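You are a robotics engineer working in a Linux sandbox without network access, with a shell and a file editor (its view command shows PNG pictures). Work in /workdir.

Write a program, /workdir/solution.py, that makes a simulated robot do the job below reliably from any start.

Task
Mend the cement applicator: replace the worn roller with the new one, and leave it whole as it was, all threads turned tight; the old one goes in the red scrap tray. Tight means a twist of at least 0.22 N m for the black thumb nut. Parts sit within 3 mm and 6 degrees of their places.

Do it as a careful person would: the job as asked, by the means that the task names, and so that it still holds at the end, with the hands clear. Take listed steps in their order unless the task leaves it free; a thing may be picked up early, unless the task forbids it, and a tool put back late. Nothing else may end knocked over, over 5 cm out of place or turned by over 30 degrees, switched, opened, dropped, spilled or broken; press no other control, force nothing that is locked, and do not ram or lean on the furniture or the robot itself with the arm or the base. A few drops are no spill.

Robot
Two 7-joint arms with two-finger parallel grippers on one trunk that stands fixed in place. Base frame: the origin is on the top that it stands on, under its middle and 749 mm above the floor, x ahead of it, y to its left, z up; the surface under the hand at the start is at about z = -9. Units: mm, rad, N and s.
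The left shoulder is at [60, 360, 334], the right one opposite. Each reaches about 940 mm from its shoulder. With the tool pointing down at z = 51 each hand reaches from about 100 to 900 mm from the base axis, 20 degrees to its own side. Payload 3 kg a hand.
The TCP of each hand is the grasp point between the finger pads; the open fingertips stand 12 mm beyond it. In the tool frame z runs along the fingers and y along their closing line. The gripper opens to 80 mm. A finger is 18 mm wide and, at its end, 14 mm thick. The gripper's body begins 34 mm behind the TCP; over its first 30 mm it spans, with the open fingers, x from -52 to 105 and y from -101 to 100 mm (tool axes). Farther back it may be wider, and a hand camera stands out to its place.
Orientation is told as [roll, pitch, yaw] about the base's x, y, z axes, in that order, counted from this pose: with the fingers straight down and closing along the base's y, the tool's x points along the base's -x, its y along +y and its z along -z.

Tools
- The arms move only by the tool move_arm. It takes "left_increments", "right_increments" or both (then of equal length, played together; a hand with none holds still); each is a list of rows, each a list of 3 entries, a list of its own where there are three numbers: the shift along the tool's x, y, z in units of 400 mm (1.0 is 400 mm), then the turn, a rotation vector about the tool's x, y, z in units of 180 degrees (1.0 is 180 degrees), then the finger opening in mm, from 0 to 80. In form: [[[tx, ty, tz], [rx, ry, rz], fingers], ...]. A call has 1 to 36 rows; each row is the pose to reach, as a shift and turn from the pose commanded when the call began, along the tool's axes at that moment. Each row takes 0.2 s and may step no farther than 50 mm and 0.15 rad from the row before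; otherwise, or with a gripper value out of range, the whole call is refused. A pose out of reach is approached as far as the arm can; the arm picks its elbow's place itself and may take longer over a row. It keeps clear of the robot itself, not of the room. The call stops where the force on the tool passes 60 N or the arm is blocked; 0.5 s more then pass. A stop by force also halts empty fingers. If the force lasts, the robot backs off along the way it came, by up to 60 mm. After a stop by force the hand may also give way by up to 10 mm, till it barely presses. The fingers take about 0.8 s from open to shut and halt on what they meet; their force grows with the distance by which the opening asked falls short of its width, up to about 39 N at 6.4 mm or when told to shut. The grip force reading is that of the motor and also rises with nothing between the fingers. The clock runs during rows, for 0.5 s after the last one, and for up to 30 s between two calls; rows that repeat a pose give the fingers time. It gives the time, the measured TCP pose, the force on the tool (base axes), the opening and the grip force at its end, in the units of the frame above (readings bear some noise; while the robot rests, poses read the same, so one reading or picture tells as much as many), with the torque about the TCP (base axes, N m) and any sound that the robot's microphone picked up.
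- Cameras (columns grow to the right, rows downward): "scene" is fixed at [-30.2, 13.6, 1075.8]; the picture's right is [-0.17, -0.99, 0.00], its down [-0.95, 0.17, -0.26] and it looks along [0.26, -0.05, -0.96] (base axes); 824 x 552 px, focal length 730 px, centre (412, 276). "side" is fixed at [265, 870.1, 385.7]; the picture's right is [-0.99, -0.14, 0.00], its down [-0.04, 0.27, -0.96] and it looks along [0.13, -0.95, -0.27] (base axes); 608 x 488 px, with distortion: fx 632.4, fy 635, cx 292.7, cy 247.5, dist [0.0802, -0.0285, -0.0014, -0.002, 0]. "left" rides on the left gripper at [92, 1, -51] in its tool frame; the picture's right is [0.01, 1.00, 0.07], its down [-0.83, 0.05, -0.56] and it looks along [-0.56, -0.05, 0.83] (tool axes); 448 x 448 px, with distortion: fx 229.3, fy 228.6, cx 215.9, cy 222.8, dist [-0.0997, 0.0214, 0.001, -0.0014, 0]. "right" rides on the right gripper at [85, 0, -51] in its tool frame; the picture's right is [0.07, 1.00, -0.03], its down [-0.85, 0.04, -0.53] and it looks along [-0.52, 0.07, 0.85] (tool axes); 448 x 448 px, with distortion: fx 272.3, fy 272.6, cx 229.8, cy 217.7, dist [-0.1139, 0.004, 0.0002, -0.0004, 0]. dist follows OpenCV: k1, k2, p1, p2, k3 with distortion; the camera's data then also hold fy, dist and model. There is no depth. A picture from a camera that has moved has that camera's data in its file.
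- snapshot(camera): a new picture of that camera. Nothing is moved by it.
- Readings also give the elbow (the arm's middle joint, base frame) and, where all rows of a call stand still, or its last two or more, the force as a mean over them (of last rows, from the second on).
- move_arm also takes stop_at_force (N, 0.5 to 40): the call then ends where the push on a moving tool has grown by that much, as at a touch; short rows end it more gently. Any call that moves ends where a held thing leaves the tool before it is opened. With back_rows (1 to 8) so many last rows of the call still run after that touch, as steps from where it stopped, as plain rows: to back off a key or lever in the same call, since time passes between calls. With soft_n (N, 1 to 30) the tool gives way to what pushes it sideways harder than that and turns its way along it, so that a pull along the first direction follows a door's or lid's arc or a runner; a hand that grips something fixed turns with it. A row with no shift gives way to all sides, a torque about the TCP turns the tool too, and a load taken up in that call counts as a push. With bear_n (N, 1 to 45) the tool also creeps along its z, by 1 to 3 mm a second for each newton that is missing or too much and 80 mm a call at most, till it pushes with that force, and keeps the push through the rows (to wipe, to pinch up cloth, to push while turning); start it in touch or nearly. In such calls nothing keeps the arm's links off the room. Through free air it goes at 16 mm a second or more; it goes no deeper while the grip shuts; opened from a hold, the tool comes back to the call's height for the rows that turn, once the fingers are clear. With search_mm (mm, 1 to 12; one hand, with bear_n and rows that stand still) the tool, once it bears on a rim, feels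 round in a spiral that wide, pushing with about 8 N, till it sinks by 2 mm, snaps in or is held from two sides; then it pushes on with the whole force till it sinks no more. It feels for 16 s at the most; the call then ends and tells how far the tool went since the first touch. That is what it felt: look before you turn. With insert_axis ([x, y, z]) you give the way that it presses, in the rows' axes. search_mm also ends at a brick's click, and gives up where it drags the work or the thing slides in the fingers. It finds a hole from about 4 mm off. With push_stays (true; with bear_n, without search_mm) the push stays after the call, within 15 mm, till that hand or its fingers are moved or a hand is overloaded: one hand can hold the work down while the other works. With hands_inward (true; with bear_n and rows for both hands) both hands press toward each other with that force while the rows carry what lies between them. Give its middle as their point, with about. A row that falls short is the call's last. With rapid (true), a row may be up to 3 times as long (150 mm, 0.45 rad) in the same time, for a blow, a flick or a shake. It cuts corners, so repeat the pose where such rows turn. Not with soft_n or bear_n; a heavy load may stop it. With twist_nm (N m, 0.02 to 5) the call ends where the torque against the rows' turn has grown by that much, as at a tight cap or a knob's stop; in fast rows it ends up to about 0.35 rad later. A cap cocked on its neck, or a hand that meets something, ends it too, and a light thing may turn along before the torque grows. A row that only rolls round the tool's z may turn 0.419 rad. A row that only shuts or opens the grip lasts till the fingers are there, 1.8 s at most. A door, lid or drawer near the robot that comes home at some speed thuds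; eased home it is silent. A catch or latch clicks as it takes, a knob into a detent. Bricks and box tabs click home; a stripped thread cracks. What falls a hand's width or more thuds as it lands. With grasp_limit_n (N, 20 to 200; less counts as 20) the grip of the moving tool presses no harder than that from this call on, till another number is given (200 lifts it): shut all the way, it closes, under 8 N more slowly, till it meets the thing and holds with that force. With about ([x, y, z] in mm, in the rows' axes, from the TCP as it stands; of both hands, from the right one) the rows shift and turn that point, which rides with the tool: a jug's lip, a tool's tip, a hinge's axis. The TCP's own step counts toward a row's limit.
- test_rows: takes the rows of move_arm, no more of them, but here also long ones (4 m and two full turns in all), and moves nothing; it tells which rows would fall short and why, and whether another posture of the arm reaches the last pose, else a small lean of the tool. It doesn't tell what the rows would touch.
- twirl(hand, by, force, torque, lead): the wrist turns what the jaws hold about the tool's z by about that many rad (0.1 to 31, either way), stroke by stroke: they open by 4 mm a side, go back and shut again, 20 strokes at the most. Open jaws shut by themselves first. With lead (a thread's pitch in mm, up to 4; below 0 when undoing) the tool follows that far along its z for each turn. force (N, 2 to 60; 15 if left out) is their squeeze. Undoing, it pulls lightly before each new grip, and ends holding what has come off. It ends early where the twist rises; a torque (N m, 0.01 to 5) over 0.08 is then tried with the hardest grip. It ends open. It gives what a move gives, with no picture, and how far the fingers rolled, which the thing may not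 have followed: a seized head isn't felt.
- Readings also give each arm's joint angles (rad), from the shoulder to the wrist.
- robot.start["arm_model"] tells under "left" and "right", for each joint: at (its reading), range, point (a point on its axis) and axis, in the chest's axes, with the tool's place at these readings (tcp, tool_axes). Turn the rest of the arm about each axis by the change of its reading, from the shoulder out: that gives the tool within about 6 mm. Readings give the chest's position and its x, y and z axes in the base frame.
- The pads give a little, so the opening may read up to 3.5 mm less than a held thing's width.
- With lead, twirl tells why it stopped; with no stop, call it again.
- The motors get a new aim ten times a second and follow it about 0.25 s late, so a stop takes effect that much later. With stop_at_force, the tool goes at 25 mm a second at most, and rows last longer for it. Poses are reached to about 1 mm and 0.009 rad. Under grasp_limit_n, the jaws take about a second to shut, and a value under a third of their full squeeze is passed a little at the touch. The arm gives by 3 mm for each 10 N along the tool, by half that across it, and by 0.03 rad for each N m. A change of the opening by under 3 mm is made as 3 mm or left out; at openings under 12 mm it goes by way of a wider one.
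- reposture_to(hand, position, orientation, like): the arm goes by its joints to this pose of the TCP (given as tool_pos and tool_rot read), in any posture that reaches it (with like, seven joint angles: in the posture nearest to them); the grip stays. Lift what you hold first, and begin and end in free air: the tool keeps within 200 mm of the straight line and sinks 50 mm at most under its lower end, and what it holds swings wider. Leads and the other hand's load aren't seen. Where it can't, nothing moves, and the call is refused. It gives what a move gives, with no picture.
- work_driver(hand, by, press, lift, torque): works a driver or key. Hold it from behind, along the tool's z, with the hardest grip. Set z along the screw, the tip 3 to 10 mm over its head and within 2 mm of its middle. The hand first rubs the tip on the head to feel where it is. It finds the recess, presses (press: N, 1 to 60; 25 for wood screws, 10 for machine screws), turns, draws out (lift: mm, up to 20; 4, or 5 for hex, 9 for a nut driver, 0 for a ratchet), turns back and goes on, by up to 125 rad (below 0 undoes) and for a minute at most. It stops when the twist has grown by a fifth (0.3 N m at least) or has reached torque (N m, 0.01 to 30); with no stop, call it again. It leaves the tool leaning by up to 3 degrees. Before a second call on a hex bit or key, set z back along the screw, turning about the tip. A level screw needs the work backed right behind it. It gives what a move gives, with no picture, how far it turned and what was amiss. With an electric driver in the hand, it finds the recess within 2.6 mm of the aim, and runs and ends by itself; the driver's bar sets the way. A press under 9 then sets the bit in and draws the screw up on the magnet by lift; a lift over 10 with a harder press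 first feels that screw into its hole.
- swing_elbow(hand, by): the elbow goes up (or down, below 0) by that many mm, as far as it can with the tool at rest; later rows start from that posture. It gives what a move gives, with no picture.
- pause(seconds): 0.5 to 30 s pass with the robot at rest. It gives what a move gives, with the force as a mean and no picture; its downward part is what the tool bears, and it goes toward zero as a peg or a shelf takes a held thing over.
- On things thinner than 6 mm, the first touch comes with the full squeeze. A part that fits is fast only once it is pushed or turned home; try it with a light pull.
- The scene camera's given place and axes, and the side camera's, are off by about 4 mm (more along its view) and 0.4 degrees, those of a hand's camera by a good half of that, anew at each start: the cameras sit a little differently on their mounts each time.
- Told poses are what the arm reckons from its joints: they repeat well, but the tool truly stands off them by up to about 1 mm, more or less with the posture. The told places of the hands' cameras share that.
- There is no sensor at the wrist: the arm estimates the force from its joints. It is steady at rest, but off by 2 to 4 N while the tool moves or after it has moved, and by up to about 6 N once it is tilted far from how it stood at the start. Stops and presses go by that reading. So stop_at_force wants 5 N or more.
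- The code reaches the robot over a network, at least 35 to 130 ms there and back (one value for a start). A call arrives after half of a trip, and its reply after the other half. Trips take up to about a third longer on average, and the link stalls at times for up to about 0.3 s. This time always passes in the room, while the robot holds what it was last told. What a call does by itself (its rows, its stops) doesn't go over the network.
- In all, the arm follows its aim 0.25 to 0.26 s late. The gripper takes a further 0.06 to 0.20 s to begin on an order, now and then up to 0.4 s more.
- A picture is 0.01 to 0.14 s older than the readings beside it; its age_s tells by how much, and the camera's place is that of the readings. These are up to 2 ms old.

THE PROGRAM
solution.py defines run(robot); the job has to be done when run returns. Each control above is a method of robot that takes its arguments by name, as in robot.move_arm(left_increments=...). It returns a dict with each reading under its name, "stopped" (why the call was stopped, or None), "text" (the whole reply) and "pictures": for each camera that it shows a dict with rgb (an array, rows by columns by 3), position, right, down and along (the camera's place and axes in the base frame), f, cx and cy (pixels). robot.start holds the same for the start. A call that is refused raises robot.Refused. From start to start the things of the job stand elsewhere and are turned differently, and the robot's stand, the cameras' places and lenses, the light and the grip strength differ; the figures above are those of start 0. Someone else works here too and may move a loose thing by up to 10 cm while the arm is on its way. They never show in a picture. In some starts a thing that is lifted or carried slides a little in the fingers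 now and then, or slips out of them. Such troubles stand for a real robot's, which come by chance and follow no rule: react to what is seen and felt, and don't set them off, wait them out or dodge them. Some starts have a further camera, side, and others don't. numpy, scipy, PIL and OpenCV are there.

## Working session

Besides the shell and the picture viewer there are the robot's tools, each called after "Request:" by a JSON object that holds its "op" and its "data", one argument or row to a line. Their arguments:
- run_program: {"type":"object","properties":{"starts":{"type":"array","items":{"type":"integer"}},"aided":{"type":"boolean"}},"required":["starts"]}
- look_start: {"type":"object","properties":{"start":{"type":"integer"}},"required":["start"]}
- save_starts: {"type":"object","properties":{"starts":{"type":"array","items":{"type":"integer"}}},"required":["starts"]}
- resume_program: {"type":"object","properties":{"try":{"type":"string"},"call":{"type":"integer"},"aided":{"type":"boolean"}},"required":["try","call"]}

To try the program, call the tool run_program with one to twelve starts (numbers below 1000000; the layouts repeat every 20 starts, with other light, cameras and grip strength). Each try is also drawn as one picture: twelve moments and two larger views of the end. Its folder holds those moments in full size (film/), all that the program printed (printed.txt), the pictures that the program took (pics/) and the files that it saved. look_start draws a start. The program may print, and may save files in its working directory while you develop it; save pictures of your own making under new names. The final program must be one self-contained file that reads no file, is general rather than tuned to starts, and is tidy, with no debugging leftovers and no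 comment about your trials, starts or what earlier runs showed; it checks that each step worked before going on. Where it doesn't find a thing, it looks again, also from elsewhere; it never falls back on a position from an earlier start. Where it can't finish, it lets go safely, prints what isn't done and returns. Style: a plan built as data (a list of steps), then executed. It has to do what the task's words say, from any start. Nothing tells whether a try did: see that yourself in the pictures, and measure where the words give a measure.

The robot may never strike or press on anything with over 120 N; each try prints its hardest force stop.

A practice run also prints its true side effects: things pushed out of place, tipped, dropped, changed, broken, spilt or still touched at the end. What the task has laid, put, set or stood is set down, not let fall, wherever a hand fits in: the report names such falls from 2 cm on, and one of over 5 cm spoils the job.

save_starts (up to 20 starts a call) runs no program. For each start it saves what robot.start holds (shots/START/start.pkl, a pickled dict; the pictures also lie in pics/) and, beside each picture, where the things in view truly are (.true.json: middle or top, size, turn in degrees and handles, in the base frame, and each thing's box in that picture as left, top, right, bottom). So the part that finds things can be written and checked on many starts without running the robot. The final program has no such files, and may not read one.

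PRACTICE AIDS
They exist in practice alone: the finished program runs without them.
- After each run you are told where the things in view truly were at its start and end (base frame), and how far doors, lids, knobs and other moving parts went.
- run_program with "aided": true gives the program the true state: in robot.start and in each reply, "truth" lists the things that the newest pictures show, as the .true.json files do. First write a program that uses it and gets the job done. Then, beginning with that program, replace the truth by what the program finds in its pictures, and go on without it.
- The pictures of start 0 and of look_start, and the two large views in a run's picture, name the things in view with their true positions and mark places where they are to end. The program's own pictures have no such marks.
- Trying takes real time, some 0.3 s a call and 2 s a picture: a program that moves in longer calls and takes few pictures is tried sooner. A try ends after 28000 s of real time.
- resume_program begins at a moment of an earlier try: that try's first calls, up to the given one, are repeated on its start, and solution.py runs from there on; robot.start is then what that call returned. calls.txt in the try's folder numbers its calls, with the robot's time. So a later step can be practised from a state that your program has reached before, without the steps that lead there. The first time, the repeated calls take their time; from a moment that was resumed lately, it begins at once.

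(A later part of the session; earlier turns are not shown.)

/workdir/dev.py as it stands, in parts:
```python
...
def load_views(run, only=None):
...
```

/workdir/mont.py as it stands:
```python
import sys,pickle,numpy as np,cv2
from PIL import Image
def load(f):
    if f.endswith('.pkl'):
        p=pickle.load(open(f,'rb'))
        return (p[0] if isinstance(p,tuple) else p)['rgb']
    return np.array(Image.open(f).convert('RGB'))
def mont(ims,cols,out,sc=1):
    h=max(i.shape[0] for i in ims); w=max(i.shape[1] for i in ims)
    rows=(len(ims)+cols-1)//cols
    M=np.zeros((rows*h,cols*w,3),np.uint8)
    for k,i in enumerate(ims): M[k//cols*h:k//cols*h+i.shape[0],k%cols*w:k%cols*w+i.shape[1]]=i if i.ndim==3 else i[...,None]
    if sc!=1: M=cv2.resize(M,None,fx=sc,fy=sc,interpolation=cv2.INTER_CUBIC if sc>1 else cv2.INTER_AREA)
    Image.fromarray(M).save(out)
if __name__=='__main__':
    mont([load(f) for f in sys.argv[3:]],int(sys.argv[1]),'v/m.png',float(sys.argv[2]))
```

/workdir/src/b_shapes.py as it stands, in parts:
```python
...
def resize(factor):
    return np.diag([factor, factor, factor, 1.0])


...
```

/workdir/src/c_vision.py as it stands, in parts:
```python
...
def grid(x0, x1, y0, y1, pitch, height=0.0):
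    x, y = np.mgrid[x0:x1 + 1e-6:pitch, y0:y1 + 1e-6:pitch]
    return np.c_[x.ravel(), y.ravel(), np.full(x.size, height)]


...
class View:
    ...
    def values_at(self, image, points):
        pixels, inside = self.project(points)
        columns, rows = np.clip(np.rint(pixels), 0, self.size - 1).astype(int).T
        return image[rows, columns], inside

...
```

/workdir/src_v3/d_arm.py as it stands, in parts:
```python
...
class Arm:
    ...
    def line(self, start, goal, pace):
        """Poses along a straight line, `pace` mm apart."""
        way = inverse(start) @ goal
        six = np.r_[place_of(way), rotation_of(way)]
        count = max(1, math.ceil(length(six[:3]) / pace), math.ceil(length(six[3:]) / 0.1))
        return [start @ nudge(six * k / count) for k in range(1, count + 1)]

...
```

```bash
cd /workdir && sed -n 360,700p src/e_job.py
```

```text
            arm.glide(arm.line(arm.aim, shift(*leaning * 24 / length(leaning)) @ arm.aim, 3))
        arm.let_go(12)
        arm.glide(arm.line(arm.aim, arm.aim @ shift(z=-65), 10))

    def set_down(self, arm):
        """Lay the held part on the arm's next spot, as nearly the right way up as the hand can."""
        part, spot = arm.holding, arm.spots[0]
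        arm.spots = arm.spots[1:] + [spot]
        clutter = Clutter(arm.overviews, self.screens_round(part), spot, self.floor)
        goals = [(awkward, part.resting(turn(z=k * math.pi / 6) @ lean @ part.in_hand, spot))
                 for awkward, lean in ways_to_lay(part, part.in_hand) for k in range(12)]
        goals = [(awkward + 0.04 * clutter.count(part.corners(goal)), goal) for awkward, goal in goals
                 if gap_between(part.corners(goal), self.bodies_round(part)) > 10]
        self.carry(arm, goals, 35, clutter)
        self.measure_in_hand(arm)
        hanging = arm.aim @ part.in_hand
        goal = part.resting(hanging, (*hanging[:2, 3], self.floor))
        if self.lower(arm, goal) > 5:
            arm.rise(40)
            raise Trouble(f"something lies where the {part.name} was to go")
        self.release(arm)
        if part.shape is ROLLER or tilt_of(part, goal) > 0.1 or arm.aim[2, 2] > -0.9:
            part.state = "lost"
        else:
            part.pose = part.resting(turn(z=heading_of(goal)) @ resize(self.scale),
                                     (*part.pose[:2, 3], self.floor))
            self.confirm(arm, part, 6)

    # ------------------------------------------------------------ nuts

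    def go_to_nut(self, arm, nut, way):
        """Shut the fingers on a nut on its stud, for a stroke; gives its height over its seat."""
        seat = arm.frame @ nut.seat
        near = length(place_of(arm.pose) - place_of(seat)) < 30
        yaw = arm.stroke_yaw(place_of(seat), way)
        arm.set_jaws(nut.width(seat) + 14)
        if near:
            arm.roll_to(tool_pose((*seat[:2, 3], arm.aim[2, 3]), yaw))
        else:
            arm.travel(tool_pose(place_of(seat) + [0, 0, 55], yaw))
        view, others = arm.look(), self.screens_round(nut)
        pose, mark = max((fit_part([view], nut, shift(z=z) @ seat, ON_STUD, others)
                          for z in (0, 4, 8, 12)), key=lambda fit: fit[1])
        if mark < 0.4:
            nut.state = "lost"
            raise Trouble(f"the {nut.name} is not on its stud")
        height = pose[2, 3] - seat[2, 3]
        nut.pose = shift(z=height) @ seat
        tool = tool_pose(place_of(nut.pose) + [0, 0, NUT_GRIP], yaw)
        if not arm.feel(tool, 2.5):
            raise Trouble(f"the hand met something on its way to the {nut.name}")
        arm.set_jaws(0)
        return height

    def spin_off(self, arm, nut):
        """Undo the nut stroke by stroke until a light pull lifts it."""
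        for _ in range(20):
            height = self.go_to_nut(arm, nut, OFF)
            arm.screw(OFF * STROKE, 0.14, stop_at_force=30)
            before = arm.pose[2, 3]
            if height > 0.6 * NUT_TRAVEL:
                arm.feel(shift(z=8) @ arm.aim, 2, pace=1, force=11)
            if arm.pose[2, 3] - before > 2.5:
                nut.pose = arm.pose @ DOWN @ shift(z=-NUT_GRIP) @ resize(self.scale)
                return self.take_up(arm, nut)
        raise Trouble(f"the {nut.name} does not come off")

    def start_nut(self, nut):
        """Set the nut square on the tip of its stud and give it a first turn."""
        arm = self.fetch(nut)
        tip = apply(arm.frame @ nut.seat, [0, 0, NUT_TRAVEL])
        yaw = heading_of(tool_pose(tip, arm.stroke_yaw(tip, ON)) @ nut.in_hand)
        goal = self.bring_over(arm, [(0.0, shift(*tip) @ turn(z=yaw) @ resize(self.scale))], 10)
        if self.lower(arm, goal) > 2:
            arm.follow([arm.aim] * 3, bear_n=6, search_mm=3)
            if (arm.pose @ nut.in_hand)[2, 3] - goal[2, 3] > 2:
                arm.rise(15)
                raise Trouble(f"the {nut.name} did not find its stud")
        arm.rise(-1)
        arm.screw(ON * STROKE, 0.12, about=tip, twist_nm=0.2)
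        arm.holding, nut.state = None, "threaded"
        return arm

    def run_down(self, arm, nut):
        """Turn the nut until it stops; gives whether that was on its seat."""
        heights = [self.go_to_nut(arm, nut, ON)]
        while len(heights) < 5 or heights[-5] - heights[-1] > 1:
            stopped = arm.screw(ON * STROKE, 0.14, twist_nm=0.25)
            heights.append(self.go_to_nut(arm, nut, ON))
            if "torque" in stopped and heights[-1] < HOME:
                break
        return heights[-1] < HOME

    # ------------------------------------------------------------ the plan's steps

    def clear_away(self):
        for arm in self.arms.values():
            arm.park()

    def survey(self, hand):
        """Find the applicator and calibrate the hand's camera on it."""
        arm = self.use(hand)
        for x, y in OVERVIEWS[1:] + OVERVIEWS[:1]:
            found = applicator_sightings(self.overview(arm, x, y), self.parts)
            if found and found[0][0] > 0.5:
                break
        else:
            raise Trouble("the applicator is nowhere to be seen")
        frame, views = found[0][1], []
        for x, y, z, yaw, pitch in CLOSE_VIEWS:
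            arm.travel(rigid(frame) @ tool_pose((x, y * arm.side, z), yaw * arm.side, pitch))
            views.append(arm.look())
            if len(views) == 1:
                frame = max(found[:1] + applicator_sightings(views[0], self.parts)[:1],
                            key=lambda sighting: sighting[0])[1]
        far = [view for view, spot in zip(views, CLOSE_VIEWS) if spot[2] > 180]
        frame = fit_applicator(far, self.parts, frame, 3)[0]
        frame, eye, poses, support = fit_applicator(views, self.parts, frame, 3)
        if support < 0.7:
            raise Trouble("the applicator does not match its model")
        arm.frame, arm.eye, self.frame = frame, eye, frame
        for name, pose in poses.items():
            part = self.parts[name]
            part.pose, part.state = pose, "threaded" if part.shape is NUT else "seated"

    def map_the_bench(self):
        """Find the tray, and the leaflet's stand and the tin, which the hands keep clear of."""
        arm = self.use("right")
        for x in (450, 540):
            foot, support = leaflet_in([self.overview(arm, x, y) for y in (-200, 0, 230)], self.frame)
            if support > 0.4:
                self.furniture["leaflet"] = LEAFLET, foot
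                break
        else:
            foot = self.frame @ shift(110) @ resize(1.3)
        obstacles = [(HULL, self.frame), (LEAFLET, foot)]
        for each in self.arms.values():
            each.obstacles = obstacles
        self.find_tray(arm)
        views = [self.overview(arm, x, y) for x, y in ((600, 400), (520, 480), (600, 550))]
        tin, support = tin_in(views, self.floor, [*obstacles, self.furniture["tray"]])
        if support > 0.35:
            self.furniture["tin"] = TIN, tin @ resize(1.15)
            obstacles.append(self.furniture["tin"])

    def find(self, name):
        self.locate(self.parts[name])

    def take_off(self, name):
        """Take a nut or a cap off the applicator and set it on the bench."""
        part = self.parts[name]
        if part.state == "threaded":
            arm = self.use(part.hand)
            self.choose_spots(arm, part)
            self.spin_off(arm, part)
        elif part.state == "seated" or self.is_in_the_way(part):
            arm = self.pick(part, part.hand)
        else:
            return
        self.set_down(arm)
        if part.state == "lost":
            self.locate(part)

    def is_in_the_way(self, part):
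        """Whether a loose part lies on the applicator or in the tray."""
        self.locate(part)
        frame, halves = self.tray
        return (part.corners(part.pose)[:, 2].min() > self.floor + 4
                or np.all(np.abs(place_of(inverse(frame) @ part.pose)[:2]) < halves))

    def scrap(self, name):
        """Lay the part in the tray."""
        part, right = self.parts[name], self.use("right")
        self.find_tray(right)
        if part.state != "seated" and self.is_in_tray(part):
            return
        arm = self.pick(part, "right" if right.polar(self.tray[0])[0] > 290 else "left")
        stays_put = False
        for _ in range(4):
            bed = part.resting(self.tray[0] @ resize(self.scale),
                               apply(self.tray[0], [0, 0, TRAY_FLOOR - TRAY_RIM]))
            goals = [(3 * abs(roll), bed @ alike @ turn(x=roll))
                     for alike in turns_alike(part) for roll in (0, 0.1, -0.1, 0.2, -0.2)]
            goal = self.bring_over(self.use(arm.name), goals, 55)
            if (stays_put or self.tray_is_below(arm)) and self.lower(arm, goal) < 6:
                break
            arm.rise(50)
            self.find_tray(self.use(self.other(arm).name))
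            stays_put = length((self.tray[0] - bed)[:2, 3]) < 5
        else:
            raise Trouble(f"the {name} does not go down into the tray")
        self.release(arm)
        if not self.is_in_tray(part):
            raise Trouble(f"the {name} is not in the tray")

    def is_in_tray(self, part):
        self.locate(part)
        frame, halves = self.tray
        ends = apply(inverse(frame) @ part.pose, [[-90, 0, 0], [90, 0, 0]])
        return bool(np.all(np.abs(ends[:, :2]) < halves) and np.all(ends[:, 2] < -4))

    def seat(self, name):
        """Let the roller down into its notches, or a cap over its stud and pin."""
        part = self.parts[name]
        arm = self.fetch(part)
        seat = arm.frame @ part.seat
        clearance = (STUD_TOP - BEARING_TOP) * self.scale + (6 if part.shape is CAP else 18)
        for _ in range(3):
            goal = self.bring_over(arm, [(0.0, seat @ alike) for alike in turns_alike(part)], clearance)
            proud = self.lower(arm, goal)
            if proud > HOME:
                arm.follow([arm.aim] * 3, bear_n=8, search_mm=3)
                proud = (arm.pose @ part.in_hand)[2, 3] - goal[2, 3]
            if proud < HOME:
                break
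            arm.feel(shift(z=clearance - proud + 5) @ arm.aim, 5, force=35)
        else:
            raise Trouble(f"the {name} does not go down on its seat")
        self.release(arm)
        self.check_seat(arm, part, [arm.look()])
        part.state = "seated"

    def check_seat(self, arm, part, views):
        seat = arm.frame @ part.seat
        pose, mark = fit_part(views, part, seat, (3, 3, 3, 0.05, 0.05, 0.05),
                              self.screens_round(part))
        distance, angle = apart(part, pose, seat)
        if mark < SEEN or distance > 2.8 or angle > 0.08:
            raise Trouble(f"the {part.name} does not sit in its place")
        part.pose = seat

    def screw_on(self, name):
        """Run a nut down its stud and turn it until it has withstood the twist twice running."""
        nut = self.parts[name]
        arm = self.use(nut.hand) if nut.state == "threaded" else self.start_nut(nut)
        if not self.run_down(arm, nut):
            self.spin_off(arm, nut)
            raise Trouble(f"the {name} did not run down its thread")
        stops = 0
        for twist in TWISTS:
            stops = stops + 1 if "torque" in arm.screw(ON * 1.2, 0.034, twist_nm=twist) else 0
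            if stops == 2:
                arm.let_go(15)
                arm.rise(60)
                return
            self.go_to_nut(arm, nut, ON)
        raise Trouble(f"the {name} does not come tight")

    def inspect(self):
        """Look the mended applicator over."""
        arm = self.use("left")
        views = self.views_over(arm, place_of(arm.frame))
        for part in self.parts.values():
            if part.state == "seated":
                self.check_seat(arm, part, views)

    def recover(self):
        """Get back to empty hands in free air."""
        for arm in self.arms.values():
            if arm.opening == 0 and not arm.holding:
                arm.let_go(15)
            if arm.pose[2, 3] < CROSSING:
                arm.feel(arm.aim @ shift(z=-45), 5, pace=5, force=25)
            if arm.holding:
                self.set_down(self.use(arm.name))

    def give_up(self):
        """Put down whatever is held, if need be right where the hand is, and stand clear."""
        for last_resort in (False, True):
            try:
                for arm in self.arms.values():
                    if last_resort and arm.holding:
                        arm.feel(shift(z=self.floor - arm.aim[2, 3]) @ arm.aim, 15)
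                        self.release(arm)
                self.recover()
                return self.clear_away()
            except (Trouble, self.robot.Refused) as error:
                print(f"letting go: {error}")


PLAN = [
    (Repair.clear_away,),
    (Repair.survey, "right"),
    (Repair.map_the_bench,),
    (Repair.survey, "left"),
    (Repair.find, "new roller"),
    (Repair.take_off, "left nut"),
    (Repair.take_off, "right nut"),
    (Repair.take_off, "right cap"),
    (Repair.take_off, "left cap"),
    (Repair.scrap, "worn roller"),
    (Repair.seat, "new roller"),
    (Repair.seat, "left cap"),
    (Repair.seat, "right cap"),
    (Repair.screw_on, "right nut"),
    (Repair.screw_on, "left nut"),
    (Repair.inspect,),
    (Repair.clear_away,),
]
ATTEMPTS = 12


def describe(step):
    return " ".join([step[0].__name__.replace("_", " "), *step[1:]])


def carry_out(repair, step):
    """Try a step until it has worked; gives whether it has."""
    for attempt in range(ATTEMPTS):
        try:
            if attempt:
                repair.recover()
            step[0](repair, *step[1:])
            return True
        except (Trouble, repair.robot.Refused) as error:
            print(f"{describe(step)}: {error}")
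    return False


def run(robot):
    repair = Repair(robot)
    for number, step in enumerate(PLAN):
        if not carry_out(repair, step):
            repair.give_up()
            print("Not done:", "; ".join(describe(step) for step in PLAN[number:]))
            return
    print("The applicator is mended, and the worn roller is in the scrap tray.")
```

```bash
cd /workdir && cat devtail.py droptail.py ed.py ev.sh lg.sh sv.py t_srch.py
```

```text
# ======== development logging (not part of the final program)
import pickle, time, functools, traceback, sys
np.set_printoptions(suppress=True, precision=2, linewidth=200)
_LOG = open('log.txt', 'w', buffering=1); _S = dict(clock=0, n=0, truth=None, depth=0, calls=0, tests=0)
def _log(*a): print(f"{_S['clock']:7.1f} c{_S['calls']} v{_S['n']}" + '  ' * _S['depth'], *a, file=_LOG)
def _p(T):
    if T is None: return 'None'
    R = rigid(T); return f"{place_of(T)} y{heading_of(R)*57.3:.1f} zx{math.degrees(math.asin(np.clip(R[2,0],-1,1))):.1f} zy{math.degrees(math.asin(np.clip(R[2,1],-1,1))):.1f}"
def _f(x):
    if isinstance(x, (Part, Arm)): return x.name
    if isinstance(x, np.ndarray): return _p(x) if x.shape == (4, 4) else str(x)
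    if isinstance(x, float): return f'{x:.2f}'
    if isinstance(x, (str, int, bool, np.bool_)): return str(x)
    if isinstance(x, tuple) and len(x) < 4: return '(' + ','.join(_f(y) for y in x) + ')'
    return '.'
def _true(part, pose):
    key = part.name if 'roller' in part.name else part.name.split()[1]
    c = [t for t in _S['truth'] or [] if key in t['name'] and 'centre' in t]
    if not c or pose is None: return ''
    t = min(c, key=lambda t: length(place_of(pose) - t['centre']))
    return f"TRUE {t['centre']} y{t['yaw']} t{t['tilt']} err {place_of(pose)-t['centre']}"
def _wrap(cls, name, post=None):
    fn = getattr(cls, name)
    @functools.wraps(fn)
    def w(self, *a, **k):
        _log('>', name, *[_f(x) for x in a], k or ''); _S['depth'] += 1
        try: r = fn(self, *a, **k)
        except Exception as e:
            _S['depth'] -= 1; _log('!', name, repr(e)); raise
        _S['depth'] -= 1
        x = post(self, *a) if post else ''
        if x or r is not None: _log('<', name, _f(r), x)
        return r
    setattr(cls, name, w)
_fit = fit_part
def fit_part(views, part, *a, **k):
    r = _fit(views, part, *a, **k); _S.setdefault('marks', []).append(round(float(r[1]), 2)); return r
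def _marks():
    m = _S.pop('marks', [0]); return f'marks n{len(m)} max{max(m)} last{m[-1]}'
for _n in ('search', 'pick', 'fetch', 'run_down', 'give_up', 'bring_over', 'release', 'set_down', 'spin_off', 'start_nut', 'tray_is_below', 'is_in_tray', 'recover', 'draw_out'): _wrap(Repair, _n)
for _n in ('examine', 'confirm', 'go_to_nut'): _wrap(Repair, _n, lambda s, arm, part, *a: f'{_p(part.pose)} t{57.3*tilt_of(part, part.pose if part.pose is not None else np.eye(4)):.0f} {_marks()} {_true(part, part.pose)}')
_wrap(Repair, 'check_seat', lambda s, arm, part, *a: f'{_f(apart(part, part.pose, arm.frame @ part.seat))} {_marks()} {_true(part, part.pose)}')
_wrap(Repair, 'best_pose', lambda s, *a: f"tests {_S['tests']}")
_wrap(Repair, 'choose_spots', lambda s, arm, *a: str(np.array(arm.spots)[:,:2].tolist()))
_wrap(Repair, 'map_the_bench', lambda s: _f(s.furniture['leaflet'][1]) + f" {420*length(s.furniture['leaflet'][1][:3,0]):.0f}")
PLAN[2] = (Repair.map_the_bench,)
_lp = likely_places
def likely_places(*a):
    r = _lp(*a); _log('places', np.array(r[:4]).round().tolist()); return r
_ti = tin_in
def tin_in(*a):
    r = _ti(*a); _log('tin', r[0] is not None and (place_of(r[0]), np.diag(r[0])), r[1], [t['centre'] for t in _S['truth'] or [] if ' tin' in t['name']]); return r
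_wo = ways_out
def ways_out(*a):
    r = _wo(*a); _log('ways', np.array(r[:4]).round().tolist()); return r
_wrap(Repair, 'find_tray', lambda s, *a: _f(s.tray))
_wrap(Repair, 'lower', lambda s, arm, *a: f"F{arm.read('wrist_force')} {_p(arm.pose)}")
_wrap(Repair, 'measure_in_hand', lambda s, arm: f"{_p(DOWN @ arm.holding.in_hand)} w{arm.width} {_marks()} {_true(arm.holding, arm.pose @ arm.holding.in_hand)}")
_look = Arm.look
def _look2(self):
    v = _look(self); _S['n'] += 1; pic = dict(_S['pic']); pic['rgb'] = cv2.imencode('.png', pic['rgb'])[1]
    R = _S['repair']
    pickle.dump(dict(pic=pic, eye=self.eye, tool=self.pose, width=self.width, tint=self.tint, hand=self.name, truth=_S['truth'], frame=self.frame, holding=self.holding and self.holding.name,
                     parts={n: (p.state, p.pose, p.in_hand) for n, p in R.parts.items()}), _VIEWS); _VIEWS.flush()
    return v
Arm.look = _look2; _VIEWS = open('views.pkl', 'wb')
class _Robot:
    def __init__(s, r): s.r = r; s.start = r.start; s.Refused = r.Refused
    def __getattr__(s, name):
        def call(**k):
            r = getattr(s.r, name)(**k); _S['clock'] = r.get('clock', _S['clock']); _S['calls'] += 1
            if name == 'snapshot': _S['truth'] = r.get('truth'); _S['pic'] = r['pictures'][k['camera']]
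            elif name == 'test_rows':
                _S['tests'] += 1
                if 'short' in r['text']: print(_S['calls'], r['text'], file=open('reach.txt', 'a'))
            else:
                x = ' | '.join(l for l in r['text'].split('\n') if not l.startswith(('left_', 'right_', 'chest', 'clock', 'stops so far')) and 'joints allow' not in l)
                x = x.replace("the force on the tool changed by as much as was asked; the commanded pose now lies on the row's line, as far along as the tool got", 'touch')
                h = k.get('hand') or ('left' if 'left_increments' in k else 'right')
                if x or name != 'move_arm' or max(map(abs, r[h+'_wrist_force'])) > 12: _log('#', name, {a: b for a, b in k.items() if 'incr' not in a and a not in ('position', 'orientation', 'like')}, x, r[h+'_tool_pos'], r[h+'_wrist_force'], r[h+'_gripper_width'], 'j', np.array(r[h+'_joint angles'])[[0,2,6]])
            return r
        return call
_co = carry_out
def carry_out(repair, step):
    _S['repair'] = repair; _log('STEP', describe(step), f'cpu {time.process_time():.0f}')
    print(_S['calls'], describe(step), pickle.dumps(dict(frame=repair.frame, tray=repair.tray, foot=repair.furniture.get('leaflet', (0, None))[1], parts={n: (p.state, p.pose, p.in_hand) for n, p in repair.parts.items()},
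          arms={n: {k: getattr(a, k) for k in ('opening', 'parked', 'eye', 'tint', 'frame')} for n, a in repair.arms.items()})).hex(), file=open('states.txt', 'a'))
    return _co(repair, step)
_run = run
_RESUME = None
def run(robot):
    robot = _Robot(robot)
    if _RESUME:
        robot.start = robot.pause(seconds=0.5); del PLAN[:_RESUME[0]]; st = pickle.loads(bytes.fromhex(_RESUME[1])); _S['calls'] += _RESUME[2]; init = Repair.__init__
        def init2(s, r):
            init(s, r); s.frame, s.tray = st['frame'], st['tray']
            for n, v in st['parts'].items(): s.parts[n].state, s.parts[n].pose, s.parts[n].in_hand = v
            s.furniture = dict(leaflet=(LEAFLET, st['foot']), tray=(tray_walls(s.tray[1]), s.tray[0]))
            for n, v in st['arms'].items(): s.arms[n].__dict__.update(v); s.arms[n].obstacles = [(HULL, s.frame), (LEAFLET, st['foot'])]
        Repair.__init__ = init2
    _run(robot); _log('END')


_RNG = None
def _drop(self, name):
    part = self.parts[name]
    if getattr(part, 'dead', 0) >= 4: return
    part.dead = getattr(part, 'dead', 0) + 1
    if name == 'worn roller': self.find_tray(self.use('right'))
    arm = self.fetch(part) if name != 'worn roller' else self.pick(part, 'right')
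    _log('RECOVERED', name, 'attempts', part.dead); part.dead = 0; part.bad_grasps = []
    seat = arm.frame @ part.seat
    while True:
        w = _RNG.uniform(0.05, 0.9); p = w * arm.spots[0] + (1 - w) * place_of(seat) + np.r_[_RNG.normal(0, 25, 2), 0]; p[2] = _RNG.uniform(110, 140) + 15 * (part.shape is ROLLER)
        tilt = _RNG.random() < 0.8
        lean = [_RNG.uniform(-0.3, 0.3) * tilt, _RNG.uniform(-0.3, 0.9 if part.shape is not ROLLER else 0.3) * tilt, 0]
        v = arm.polar(tool_pose(p, 0)); goal = arm.from_polar([*v[:3], _RNG.uniform(-1.5, 0.5), *lean])
        if arm.is_clear([goal]): break
    arm.travel(goal); arm.holding = None; arm.opening = arm.width + 10
    arm.follow([arm.aim @ turn(x=0.03 * k) for k in (1, 2, 3)]); part.state = 'lost'; part.drops = getattr(part, 'drops', 0) + 1
    if part.drops != 2: part.bad_grasps = [np.eye(4)] * 2
    _log('DROPPED', name, _p(goal)); arm.rise(30)
def _finish(self, name):
    part = self.parts[name]
    if getattr(part, 'dead', 0) >= 4: _log('DEAD', name); return
    part.dead = getattr(part, 'dead', 0) + 1
    arm = self.fetch(part); _log('RECOVERED', name, 'attempts', part.dead); self.set_down(arm)
_run2 = run
def run(robot):
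    global _RNG, ATTEMPTS
    seed = int(abs(sum(robot.start['pictures']['scene']['position'])) * 1000); _RNG = np.random.default_rng(seed)
    mode = MODES[seed % len(MODES)]; print('mode', mode)
    if mode == 'roller':
        PLAN[9:] = [(_drop, 'worn roller')] * 3 + [(Repair.scrap, 'worn roller')] + [(_drop, 'new roller')] * 3 + [(_finish, 'new roller')]
    else:
        n, c = mode + ' nut', mode + ' cap'
        PLAN[5:] = [(Repair.take_off, n), (Repair.take_off, c)] + [(_drop, c)] * 3 + [(_finish, c)] + [(_drop, n)] * 3 + [(_finish, n)]
    _run2(robot)
MODES = ['left', 'right', 'left', 'right', 'roller', 'left', 'right']
def sub(f,a,b):
    f='/workdir/'+f; s=open(f).read(); assert s.count(a)==1,(f,a,s.count(a)); open(f,'w').write(s.replace(a,b))
def cut(f,a,b,new):
    f='/workdir/'+f; s=open(f).read(); i=s.index(a); j=s.index(b,i+1) if b else len(s); open(f,'w').write(s[:i]+new+s[j:])
#!/bin/bash
# ev.sh RUN [from] [n]: main events
W=${W:-150} ./lg.sh $1 "${2:-DROPPED}" 5000 | grep "DROPPED\|RECOVERED\|examine\|ways\|best_pose\|! pick\|! set_down\|bear_n\|passed\|DEAD\|thud\|! search" | sed "s/'insert_axis': \[[^]]*\], //; s/marks n[0-9]* //; s/ err .*//; s/^ *[0-9.]* //" | head -${3:-60}
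#!/bin/bash
# lg.sh RUN [from-regex] [lines]
grep -v ' > ' /workdir/runs/$1/log.txt | sed -n "/${2:-STEP}/,\$p" | sed 's/  */ /g; s/the commanded pose is now the measured one//; s/ (left hand)//; s/ (right hand)//; s/stop_at_force/saf/' | cut -c1-${W:-200} | head -${3:-40}
import sys; from dev import *
ims=[]
for a in sys.argv[2:]:
    run,ns=a.split(':'); ns=list(map(int,ns.split(','))); V=load_views(run,ns)
    for n in ns:
        im=np.clip(V[n].rgb,0,255).astype(np.uint8); cv2.putText(im,str(n),(5,20),0,0.6,(255,0,255),2); ims.append(im)
c=int(sys.argv[1]); ims+=[ims[0]*0]*(-len(ims)%c)
cv2.imwrite('v/m.png',np.vstack([np.hstack(ims[k:k+c]) for k in range(0,len(ims),c)])[...,::-1])
from dev import *
import types
def repair_at(run, v, step=6):
    st=pickle.loads(bytes.fromhex(open(f'runs/{run}/states.txt').read().split('\n')[step].split()[-1]))
    R=Repair.__new__(Repair); R.frame=v.d['frame']; R.parts=make_parts(); R.tray=st['tray']
    R.furniture=dict(leaflet=(LEAFLET,st['foot']),tray=(tray_walls(st['tray'][1]),st['tray'][0]))
    for n,(s,p,h) in v.d['parts'].items(): R.parts[n].state,R.parts[n].pose,R.parts[n].in_hand=s,p,h
    return R
def true_of(v,name,pt):
    key=name if 'roller' in name else name.split()[1]
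    c=[t for t in v.d['truth'] or [] if key in t['name'] and 'centre' in t]
    t=min(c,key=lambda t:length(np.array(t['centre'])-pt)) if c else None
    return t and (t['centre'],t['yaw'],t['tilt'])
def test(run,name,old,new,over,beside,oldpose=None):
    V=load_views(run,old+new+over+beside); R=repair_at(run,V[over[0]]); part=R.parts[name]; part.state='lost'
    if old: part.pose=V[old[0]].d['parts'][name][1]
    t=time.time()
    clues=[R.clue(V[n],part,V[old[k]] if old else None) for k,n in enumerate(new)]
    pl=likely_places(clues,part,R.frame,R.bodies_round(part)); print(run,name,np.array(pl[:4]).round().tolist(),round(time.time()-t,1))
    R.views_over=lambda *a:[V[n] for n in over]; R.views_beside=lambda *a:[V[n] for n in beside]
    r=R.examine(None,part,pl[0],clues,0.5)
    print('   ',bool(r),place_of(part.pose),round(heading_of(part.pose)*57.3),round(tilt_of(part,part.pose)*57.3),true_of(V[over[1]],name,pl[0]),round(time.time()-t,1))
if __name__=='__main__':
    test('016_start13','left cap',[68,69],[107,108],[73,74,75],[73,75])
    test('016_start1','left nut',[28,29],[140,141],[37,38,39],[40,41,42])
    test('016_start9','worn roller',[82,83],[103,104],[89,90,91],[])
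    for s in (1,2,8,9,11,13,17,18): test(f'016_start{s}','new roller',[],[28,29],[25,26,27],[])
```

```bash
cd /workdir && grep -n "fell short\|falls short\|fall short\|out of reach" runs/018_start*/log.txt runs/016_start*/log.txt runs/015_start*/log.txt | sed 's/  */ /g' | cut -c1-260 | head -20; echo; W=170 ./ev.sh 018_start19 DROPPED 14
```

```text
runs/018_start12/log.txt:120: 573.3 c251 v84 # move_arm {} right hand out of reach, approached as far as the arm can: row 2 (row 2: the arm would meet the robot's body; short by 11.0 mm and 0.0 rad) [335.2, -287.4, 71.9] [1.0, -3.3, 0.3] 37.5 j [ 1.52 -1.44 -0
runs/018_start12/log.txt:137: 612.9 c273 v91 # move_arm {'stop_at_force': 25} right hand out of reach, approached as far as the arm can: row 9 (row 9: joint 4 at its end (1 is at the shoulder); short by 5.0 mm and 0.0 rad) [320.6, -326.2, 91.4] [2.6, -0.9, -0.
runs/018_start12/log.txt:163: 751.2 c321 v107 # move_arm {} right hand out of reach, approached as far as the arm can: row 2 (row 2: the arm would meet the robot's body; short by 11.0 mm and 0.0 rad) [339.0, -304.0, 72.6] [2.7, -2.4, 0.0] 37.5 j [ 1.42 -1.4 -0
runs/018_start12/log.txt:206: 863.4 c384 v128 # move_arm {} right hand out of reach, approached as far as the arm can: row 6 (row 6: the arm would meet the other arm; short by 11.0 mm and 0.017 rad) [64.6, 78.6, 219.4] [1.8, -1.8, 0.3] 79.5 j [ 1.76 -0.21 -0.0
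runs/018_start12/log.txt:207: 866.8 c386 v129 # move_arm {} right hand out of reach, approached as far as the arm can: row 4 (row 4: the arm would meet the robot's body; short by 38.0 mm and 0.07 rad) [32.7, 48.8, 219.5] [1.6, -0.5, 2.0] 79.5 j [0.24 1.43 0.2 
runs/018_start12/log.txt:209: 880.6 c392 v131 # move_arm {} right hand out of reach, approached as far as the arm can: row 6 (row 6: the arm would meet the robot's body; short by 0.0 mm and 0.087 rad) [58.9, -24.0, 114.6] [2.3, -2.4, -0.5] 79.5 j [1.33 0.27 0.
runs/018_start12/log.txt:210: 882.2 c394 v132 # move_arm {} right hand out of reach, approached as far as the arm can: row 5 (row 5: the arm would meet the robot's body; short by 0.0 mm and 0.087 rad) [58.6, -24.0, 115.2] [1.7, -4.0, -0.5] 79.5 j [1.33 0.27 0.
runs/018_start12/log.txt:211: 883.9 c395 v132 # move_arm {} right hand out of reach, approached as far as the arm can: row 6 (row 6: the arm would meet the robot's body; short by 0.0 mm and 0.122 rad) [58.5, -24.1, 114.9] [1.3, -2.2, 0.0] 79.5 j [1.27 0.34 1.3
runs/018_start12/log.txt:215: 914.6 c405 v137 # move_arm {} right hand out of reach, approached as far as the arm can: row 5 (row 5: the arm would meet the other arm; short by 14.0 mm and 0.017 rad) [68.2, 78.9, 219.4] [0.3, -3.4, -0.6] 79.5 j [1.42 0.14 0.01]
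runs/018_start12/log.txt:216: 917.8 c407 v138 # move_arm {} right hand out of reach, approached as far as the arm can: row 4 (row 4: the arm would meet the robot's body; short by 28.0 mm and 0.052 rad) [25.2, 47.2, 219.3] [1.0, -1.7, 1.1] 79.5 j [0.21 1.5 0.31
runs/018_start12/log.txt:218: 932.6 c413 v140 # move_arm {} right hand out of reach, approached as far as the arm can: row 8 (row 8: the arm would meet the robot's body; short by 0.0 mm and 0.07 rad) [51.6, -11.8, 130.2] [1.1, -1.9, 0.1] 79.5 j [1.39 0.23 0.7 
runs/018_start12/log.txt:219: 934.0 c415 v141 # move_arm {} right hand out of reach, approached as far as the arm can: row 4 (row 4: the arm would meet the robot's body; short by 0.0 mm and 0.052 rad) [51.7, -11.8, 130.3] [1.1, -1.9, 0.0] 79.5 j [1.38 0.23 0.7
runs/018_start12/log.txt:220: 934.8 c416 v141 # move_arm {} right hand out of reach, approached as far as the arm can: row 1 (row 1: the arm would meet the robot's body; short by 0.0 mm and 0.105 rad) [51.7, -11.8, 130.3] [1.1, -1.9, 0.1] 79.5 j [1.38 0.23 0.7
runs/018_start12/log.txt:230: 1076.7 c462 v163 # move_arm {} left hand out of reach, approached as far as the arm can: row 16 (row 16: the arm would meet the robot's body; short by 17.0 mm and 0.035 rad) [79.7, -47.7, 199.2] [-1.5, -1.7, -0.9] 80.1 j [-0.06 1.
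runs/018_start12/log.txt:232: 1087.0 c466 v164 # move_arm {} left hand out of reach, approached as far as the arm can: row 8 (row 8: the arm would meet the other arm; short by 7.0 mm and 0.017 rad) [36.6, -100.6, 233.5] [-1.9, -2.7, -2.2] 80.1 j [1.48 0.14 0.0
runs/018_start12/log.txt:233: 1096.2 c472 v167 # move_arm {} left hand out of reach, approached as far as the arm can: row 7 (row 7: the arm would meet the robot's body; short by 0.0 mm and 0.087 rad) [40.0, 5.6, 124.1] [-0.7, 0.4, -0.8] 80.1 j [1.54 0.1 0.89]
runs/018_start12/log.txt:234: 1097.7 c474 v168 # move_arm {} left hand out of reach, approached as far as the arm can: row 4 (row 4: the arm would meet the robot's body; short by 0.0 mm and 0.052 rad) [40.0, 5.6, 124.2] [-0.7, 0.4, -0.8] 80.1 j [1.54 0.1 0.89]
runs/018_start12/log.txt:235: 1098.4 c475 v168 # move_arm {} left hand out of reach, approached as far as the arm can: row 1 (row 1: the arm would meet the robot's body; short by 0.0 mm and 0.105 rad) [40.0, 5.6, 124.2] [-0.6, 0.4, -0.8] 80.1 j [1.54 0.1 0.89]
runs/018_start12/log.txt:238: 1115.9 c477 v169 # move_arm {} left hand out of reach, approached as far as the arm can: row 4 (row 4: the arm would meet the robot's body; short by 6.0 mm and 0.017 rad) [49.5, -11.4, 129.4] [-1.1, 0.0, -1.2] 80.1 j [1.52 0.08 0.
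runs/018_start12/log.txt:239: 1119.1 c479 v170 # move_arm {} left hand out of reach, approached as far as the arm can: row 5 (row 5: the arm would meet the robot's body; short by 8.0 mm and 0.017 rad) [64.5, -35.4, 136.4] [-2.1, -0.4, -0.8] 80.1 j [ 2.75 -1.24

c193 v63 DROPPED left cap [336.23 148.94 112.78] y90.8 zx4.0 zy3.6
c212 v72 < examine . [340.34 195.47 11.51] y-48.9 zx-0.0 zy-90.0 t90 max0.88 last0.87 TRUE [341.0, 195.0, 12.0] y98.0 t90
c213 v72 < best_pose (left,[340.34 195.47 27.99] y131.1 zx0.0 zy0.0) tests 5
c213 v72 ways [[-2.0, -24.0, 0.0], [5.0, -24.0, 0.0], [2.0, 24.0, 0.0], [11.0, -22.0, 0.0]]
c214 v72 < best_pose (left,[340.34 195.47 35.91] y150.0 zx-0.0 zy0.0) tests 6
c237 v81 < examine . [340.03 175.46 11.51] y133.8 zx0.0 zy90.0 t90 max0.85 last0.84 TRUE [340.0, 175.0, 12.0] y134.0 t90
c238 v81 < best_pose (left,[340.03 175.45 27.98] y133.8 zx0.0 zy0.0) tests 7
c259 v87 < best_pose (left,[380.92 379.54 26.73] y-179.9 zx-0.2 zy-28.6) tests 8
c285 v97 < examine . [380.6 372.86 6.17] y179.7 zx-0.0 zy-0.0 t0 max0.97 last0.97 TRUE [381.0, 373.0, 6.0] y-90.0 t180
c286 v97 < best_pose (left,[411.1 372.7 14.72] y179.7 zx-0.0 zy0.0) tests 9
c305 v103 RECOVERED left cap attempts 1
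c307 v103 # move_arm {} heard: thud [348.7, 151.0, 137.3] [1.4, 2.7, 0.6] 34.8 j [-0.07 0.7 0.32]
c307 v103 DROPPED left cap [349.53 151.32 137.91] y158.2 zx34.8 zy11.8
c326 v112 < examine . [317.32 251.08 6.18] y-51.2 zx0.0 zy0.0 t0 max0.97 last0.96 TRUE [318.0, 251.0, 6.0] y39.0 t0
```

```bash
cd /workdir && W=170 ./ev.sh 018_start19 DROPPED 40 | tail -n +15 | head -16; echo; grep -c "out of reach" runs/01[56]_start*/log.txt | tr '\n' ' '; grep -h "out of reach" runs/015_start*/log.txt runs/018_start9/log.txt | sed 's/  */ /g; s/out of reach, approached as far as the arm can//' | cut -c1-220 | head
```

```text
c327 v112 < best_pose (left,[336.41 227.3 14.74] y128.8 zx-0.0 zy0.0) tests 10
c343 v116 ! pick Trouble('the hand met something on its way to the left cap')
c351 v119 < best_pose (left,[317.39 250.99 14.74] y128.7 zx-0.0 zy-0.0) tests 11
c371 v125 < best_pose (left,[309.94 122.82 15.19] y120.0 zx0.8 zy-0.0) tests 12
c386 v130 < best_pose (left,[325.59 96.19 14.71] y120.2 zx-0.0 zy-0.0) tests 13
c405 v136 RECOVERED left cap attempts 2
c407 v136 # move_arm {} heard: thud [422.8, 152.5, 128.3] [1.5, 2.6, -0.3] 34.8 j [ 0.72 0.07 -0.25]
c407 v136 DROPPED left cap [422.52 153.09 128.01] y92.2 zx47.2 zy12.9
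c426 v145 < examine . [310.68 122.68 6.18] y-59.8 zx0.0 zy-0.0 t0 max0.38 last0.29 
c438 v151 < examine . [310.68 122.68 6.18] y-59.8 zx0.0 zy-0.0 t0 max0.38 last0.38 
c457 v160 < examine . [310.68 122.68 6.18] y-59.8 zx0.0 zy-0.0 t0 max0.42 last0.38 
c469 v166 < examine . [310.68 122.68 6.18] y-59.8 zx0.0 zy-0.0 t0 max0.44 last0.43 
c481 v172 < examine . [310.68 122.68 6.18] y-59.8 zx0.0 zy-0.0 t0 max0.42 last0.37 
c500 v181 < examine . [310.68 122.68 6.18] y-59.8 zx0.0 zy-0.0 t0 max0.46 last0.39 
c512 v187 < examine . [310.68 122.68 6.18] y-59.8 zx0.0 zy-0.0 t0 max0.35 last0.29 
c525 v193 < examine . [310.68 122.68 6.18] y-59.8 zx0.0 zy-0.0 t0 max0.24 last0.17 

runs/015_start0/log.txt:0 runs/015_start1/log.txt:8 runs/015_start10/log.txt:4 runs/015_start3/log.txt:0 runs/015_start4/log.txt:0 runs/015_start5/log.txt:0 runs/016_start1/log.txt:0 runs/016_start11/log.txt:0 runs/016_start13/log.txt:111 runs/016_start17/log.txt:0 runs/016_start18/log.txt:0 runs/016_start2/log.txt:0 runs/016_start8/log.txt:0 runs/016_start9/log.txt:0  1273.9 c578 v159 # move_arm {'stop_at_force': 35} left hand : row 4 (row 4: the arm would meet the robot's body; short by 5.0 mm and 0.0 rad) [223.4, 266.6, 26.9] [-0.6, 0.2, -2.4] 43.9 j [-0.36 0.71 1.91]
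 1274.8 c579 v159 # move_arm {'stop_at_force': 25} left hand : row 1 (row 1: the arm would meet the robot's body; short by 3.0 mm and 0.0 rad) [223.3, 266.6, 27.6] [-0.6, 0.4, -2.7] 43.9 j [-0.37 0.72 1.9 ]
 1339.2 c607 v169 # move_arm {} left hand : row 5 (row 5: the arm is stretched; short by 8.0 mm and 0.0 rad) [665.7, 59.1, 283.5] [0.2, 0.6, 0.7] 79.9 j [0.29 0.7 0.12]
 1359.9 c617 v174 # move_arm {} left hand : row 5 (row 5: the arm is stretched; short by 9.0 mm and 0.0 rad) [665.3, 60.4, 283.1] [-0.8, -0.1, -0.2] 79.9 j [0.28 0.68 0.13]
 1381.2 c627 v179 # move_arm {} left hand : row 5 (row 5: the arm is stretched; short by 28.0 mm and 0.017 rad) [667.0, 60.2, 277.9] [0.7, 0.6, 0.2] 79.9 j [0.28 0.7 0.13]
 1402.6 c637 v184 # move_arm {} left hand : row 5 (row 5: the arm is stretched; short by 9.0 mm and 0.0 rad) [665.7, 59.3, 283.6] [0.1, 1.1, 0.1] 79.9 j [0.28 0.66 0.12]
 1423.7 c647 v189 # move_arm {} left hand : row 5 (row 5: the arm is stretched; short by 8.0 mm and 0.0 rad) [666.4, 60.7, 283.0] [-1.3, -0.2, -0.4] 79.9 j [0.28 0.59 0.12]
 1444.5 c657 v194 # move_arm {} left hand : row 5 (row 5: the arm is stretched; short by 27.0 mm and 0.017 rad) [667.2, 60.5, 276.6] [0.6, 0.5, -0.3] 79.9 j [0.28 0.62 0.12]
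 123.2 c54 v24 # move_arm {} left hand : row 17 (row 17: the arm would meet the robot's body; short by 10.0 mm and 0.035 rad) [79.4, 30.5, 235.3] [-2.2, -0.8, 0.3] 80.0 j [ 0.76 0.73 -0.12]
 722.9 c333 v92 # move_arm {} left hand : row 16 (row 16: the arm would meet the robot's body; short by 12.0 mm and 0.052 rad) [94.3, 25.1, 244.1] [-1.4, -1.8, -0.5] 79.7 j [ 0.21 1.19 -0.34]
```

```bash
cd /workdir && python3 sv.py 3 018_start19:138,140,141,143,144,145; W=170 ./lg.sh 018_start19 "c407 v136.*DROPPED" 5
```

```text
 893.2 c407 v136 DROPPED left cap [422.52 153.09 128.01] y92.2 zx47.2 zy12.9
 894.6 c408 v136 STEP finish left cap cpu 115
 907.0 c414 v139 places [[340.0, 186.0, 27.0], [352.0, 234.0, 27.0]]
 930.1 c426 v145 < examine . [310.68 122.68 6.18] y-59.8 zx0.0 zy-0.0 t0 marks n58 max0.38 last0.29 
 968.8 c438 v151 < examine . [310.68 122.68 6.18] y-59.8 zx0.0 zy-0.0 t0 marks n58 max0.38 last0.38 
```

View /workdir/v/m.png

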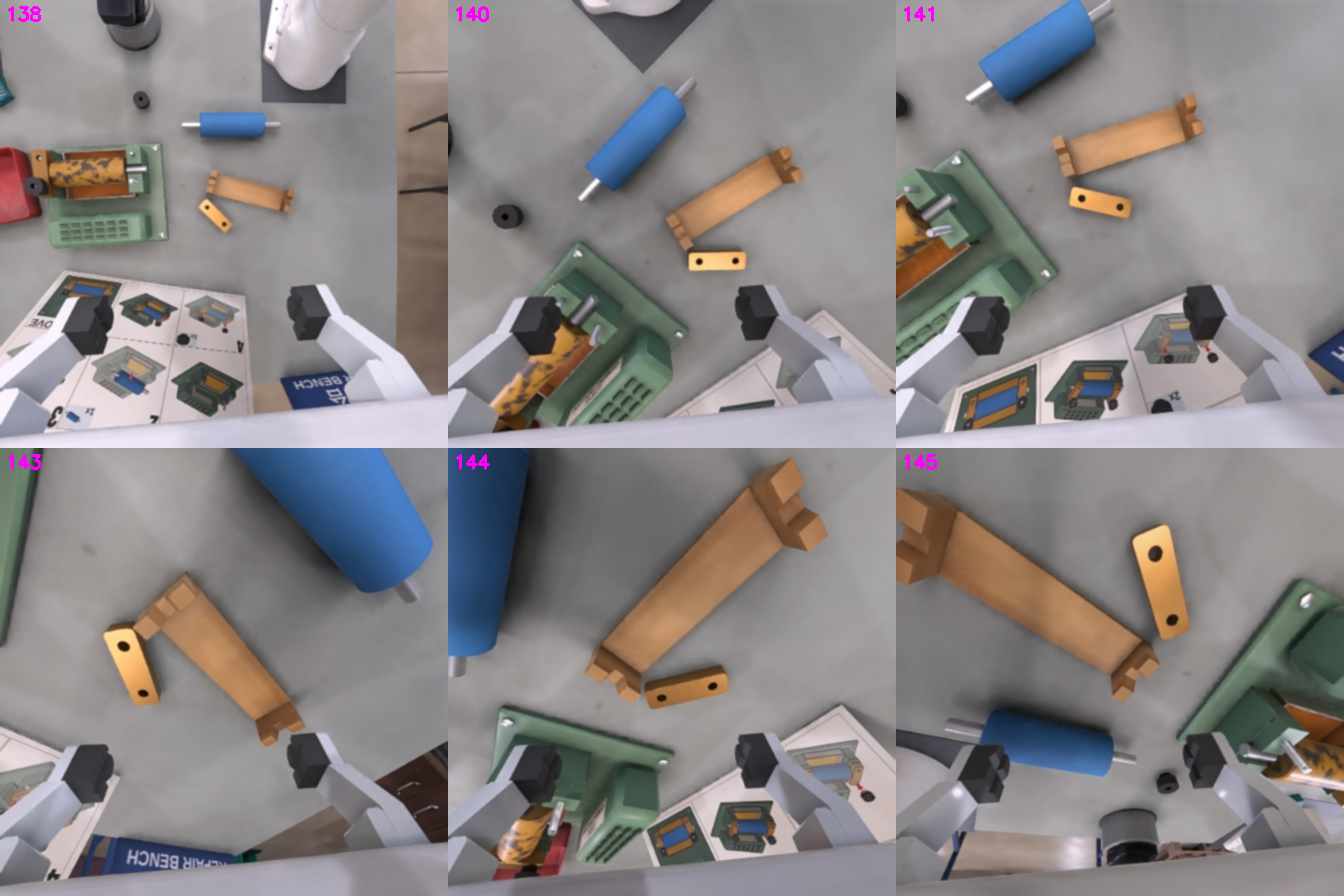

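```bash
cd /workdir && cat dev.py | head -30; cat > t_stand.py <<'E'
from dev import *
ims=[]
for run,ns in (('018_start19',[137,138,139]),('018_start12',[1,10,11])):
    V=load_views(run,ns)
    for n in ns:
        v=V[n]; fl=v.d['frame'][2,3] if v.d['frame'] is not None else -5
        g=grid(-150,250,-550,550,2.5,fl); val,ins=v.values_at(v.rgb,g)
        im=(val*ins[:,None]).reshape(161,441,3).astype(np.uint8).copy()
        for x in (-100,0,100,200): cv2.line(im,(0,int((x+150)/2.5)),(440,int((x+150)/2.5)),(255,0,0),1)
        for y in range(-500,501,100): cv2.line(im,(int((y+550)/2.5),0),(int((y+550)/2.5),160),(255,0,0),1)
        ims.append(im); print(fl)
cv2.imwrite('v/m.png',cv2.resize(np.hstack([np.vstack(ims[:3]),np.vstack(ims[3:])]),None,fx=1.4,fy=1.4)[...,::-1])
E
python3 t_stand.py
```

```text
import pickle,glob,sys,time
for f in sorted(glob.glob('/workdir/src/[a-z]_*.py')): exec(compile(open(f).read(),f,'exec'))
from mont import mont
np.set_printoptions(suppress=True,precision=2,linewidth=170)
def overlay(view,bodies,others=(),sc=3,crop=None,col=(255,0,255),gamma=0.7):
    im=cv2.resize((255*(np.clip(view.rgb,0,255)/255)**gamma).astype(np.uint8),None,fx=sc,fy=sc,interpolation=cv2.INTER_CUBIC)
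    for shape,pose in bodies:
        for pr in shape:
            w=apply(pose,pr.edges_seen_from(apply(inverse(pose),view.pose[:3,3]))[0])
            px,ok=view.project(w); ok&=~view.hidden(w,[*bodies,*others])
            for u,v in (px[ok]+0.5)*sc-0.5: im[int(round(v)),int(round(u))]=col; im[int(round(v)),int(round(u))+1]=col
    if crop is not None:
        c=view.project([crop[0]])[0][0]*sc; h=crop[1]*sc
        im=cv2.getRectSubPix(im,(int(2*h),int(2*h)),(round(c[0])+.5,round(c[1])+.5))
    return im
def trueA(T):
    w=[t for t in T if t['name']=='worn roller'][0]; s=w['size'][0]/188
    return shift(w['centre'][0],w['centre'][1],w['centre'][2]-57*s)@turn(z=math.radians(w['yaw']+90)),s
def load_views(run, only=None):
    f=open(f'/workdir/runs/{run}/views.pkl','rb'); out={}; n=0
    while True:
        try: d=pickle.load(f)
        except EOFError: break
        n+=1
        if only is not None and n > max(only): break
        if only is not None and n not in only: continue
        pic=dict(d['pic']); pic['rgb']=cv2.imdecode(pic['rgb'],1)
        v=View(pic,d['eye'],gripper(d['tool'],d['width']),d['tint']); v.d=d; out[n]=v
    return out
-0.8905703834097263
-0.8905703834097263
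-0.8905703834097263
-5
-3.535820091818624
-3.535820091818624
```

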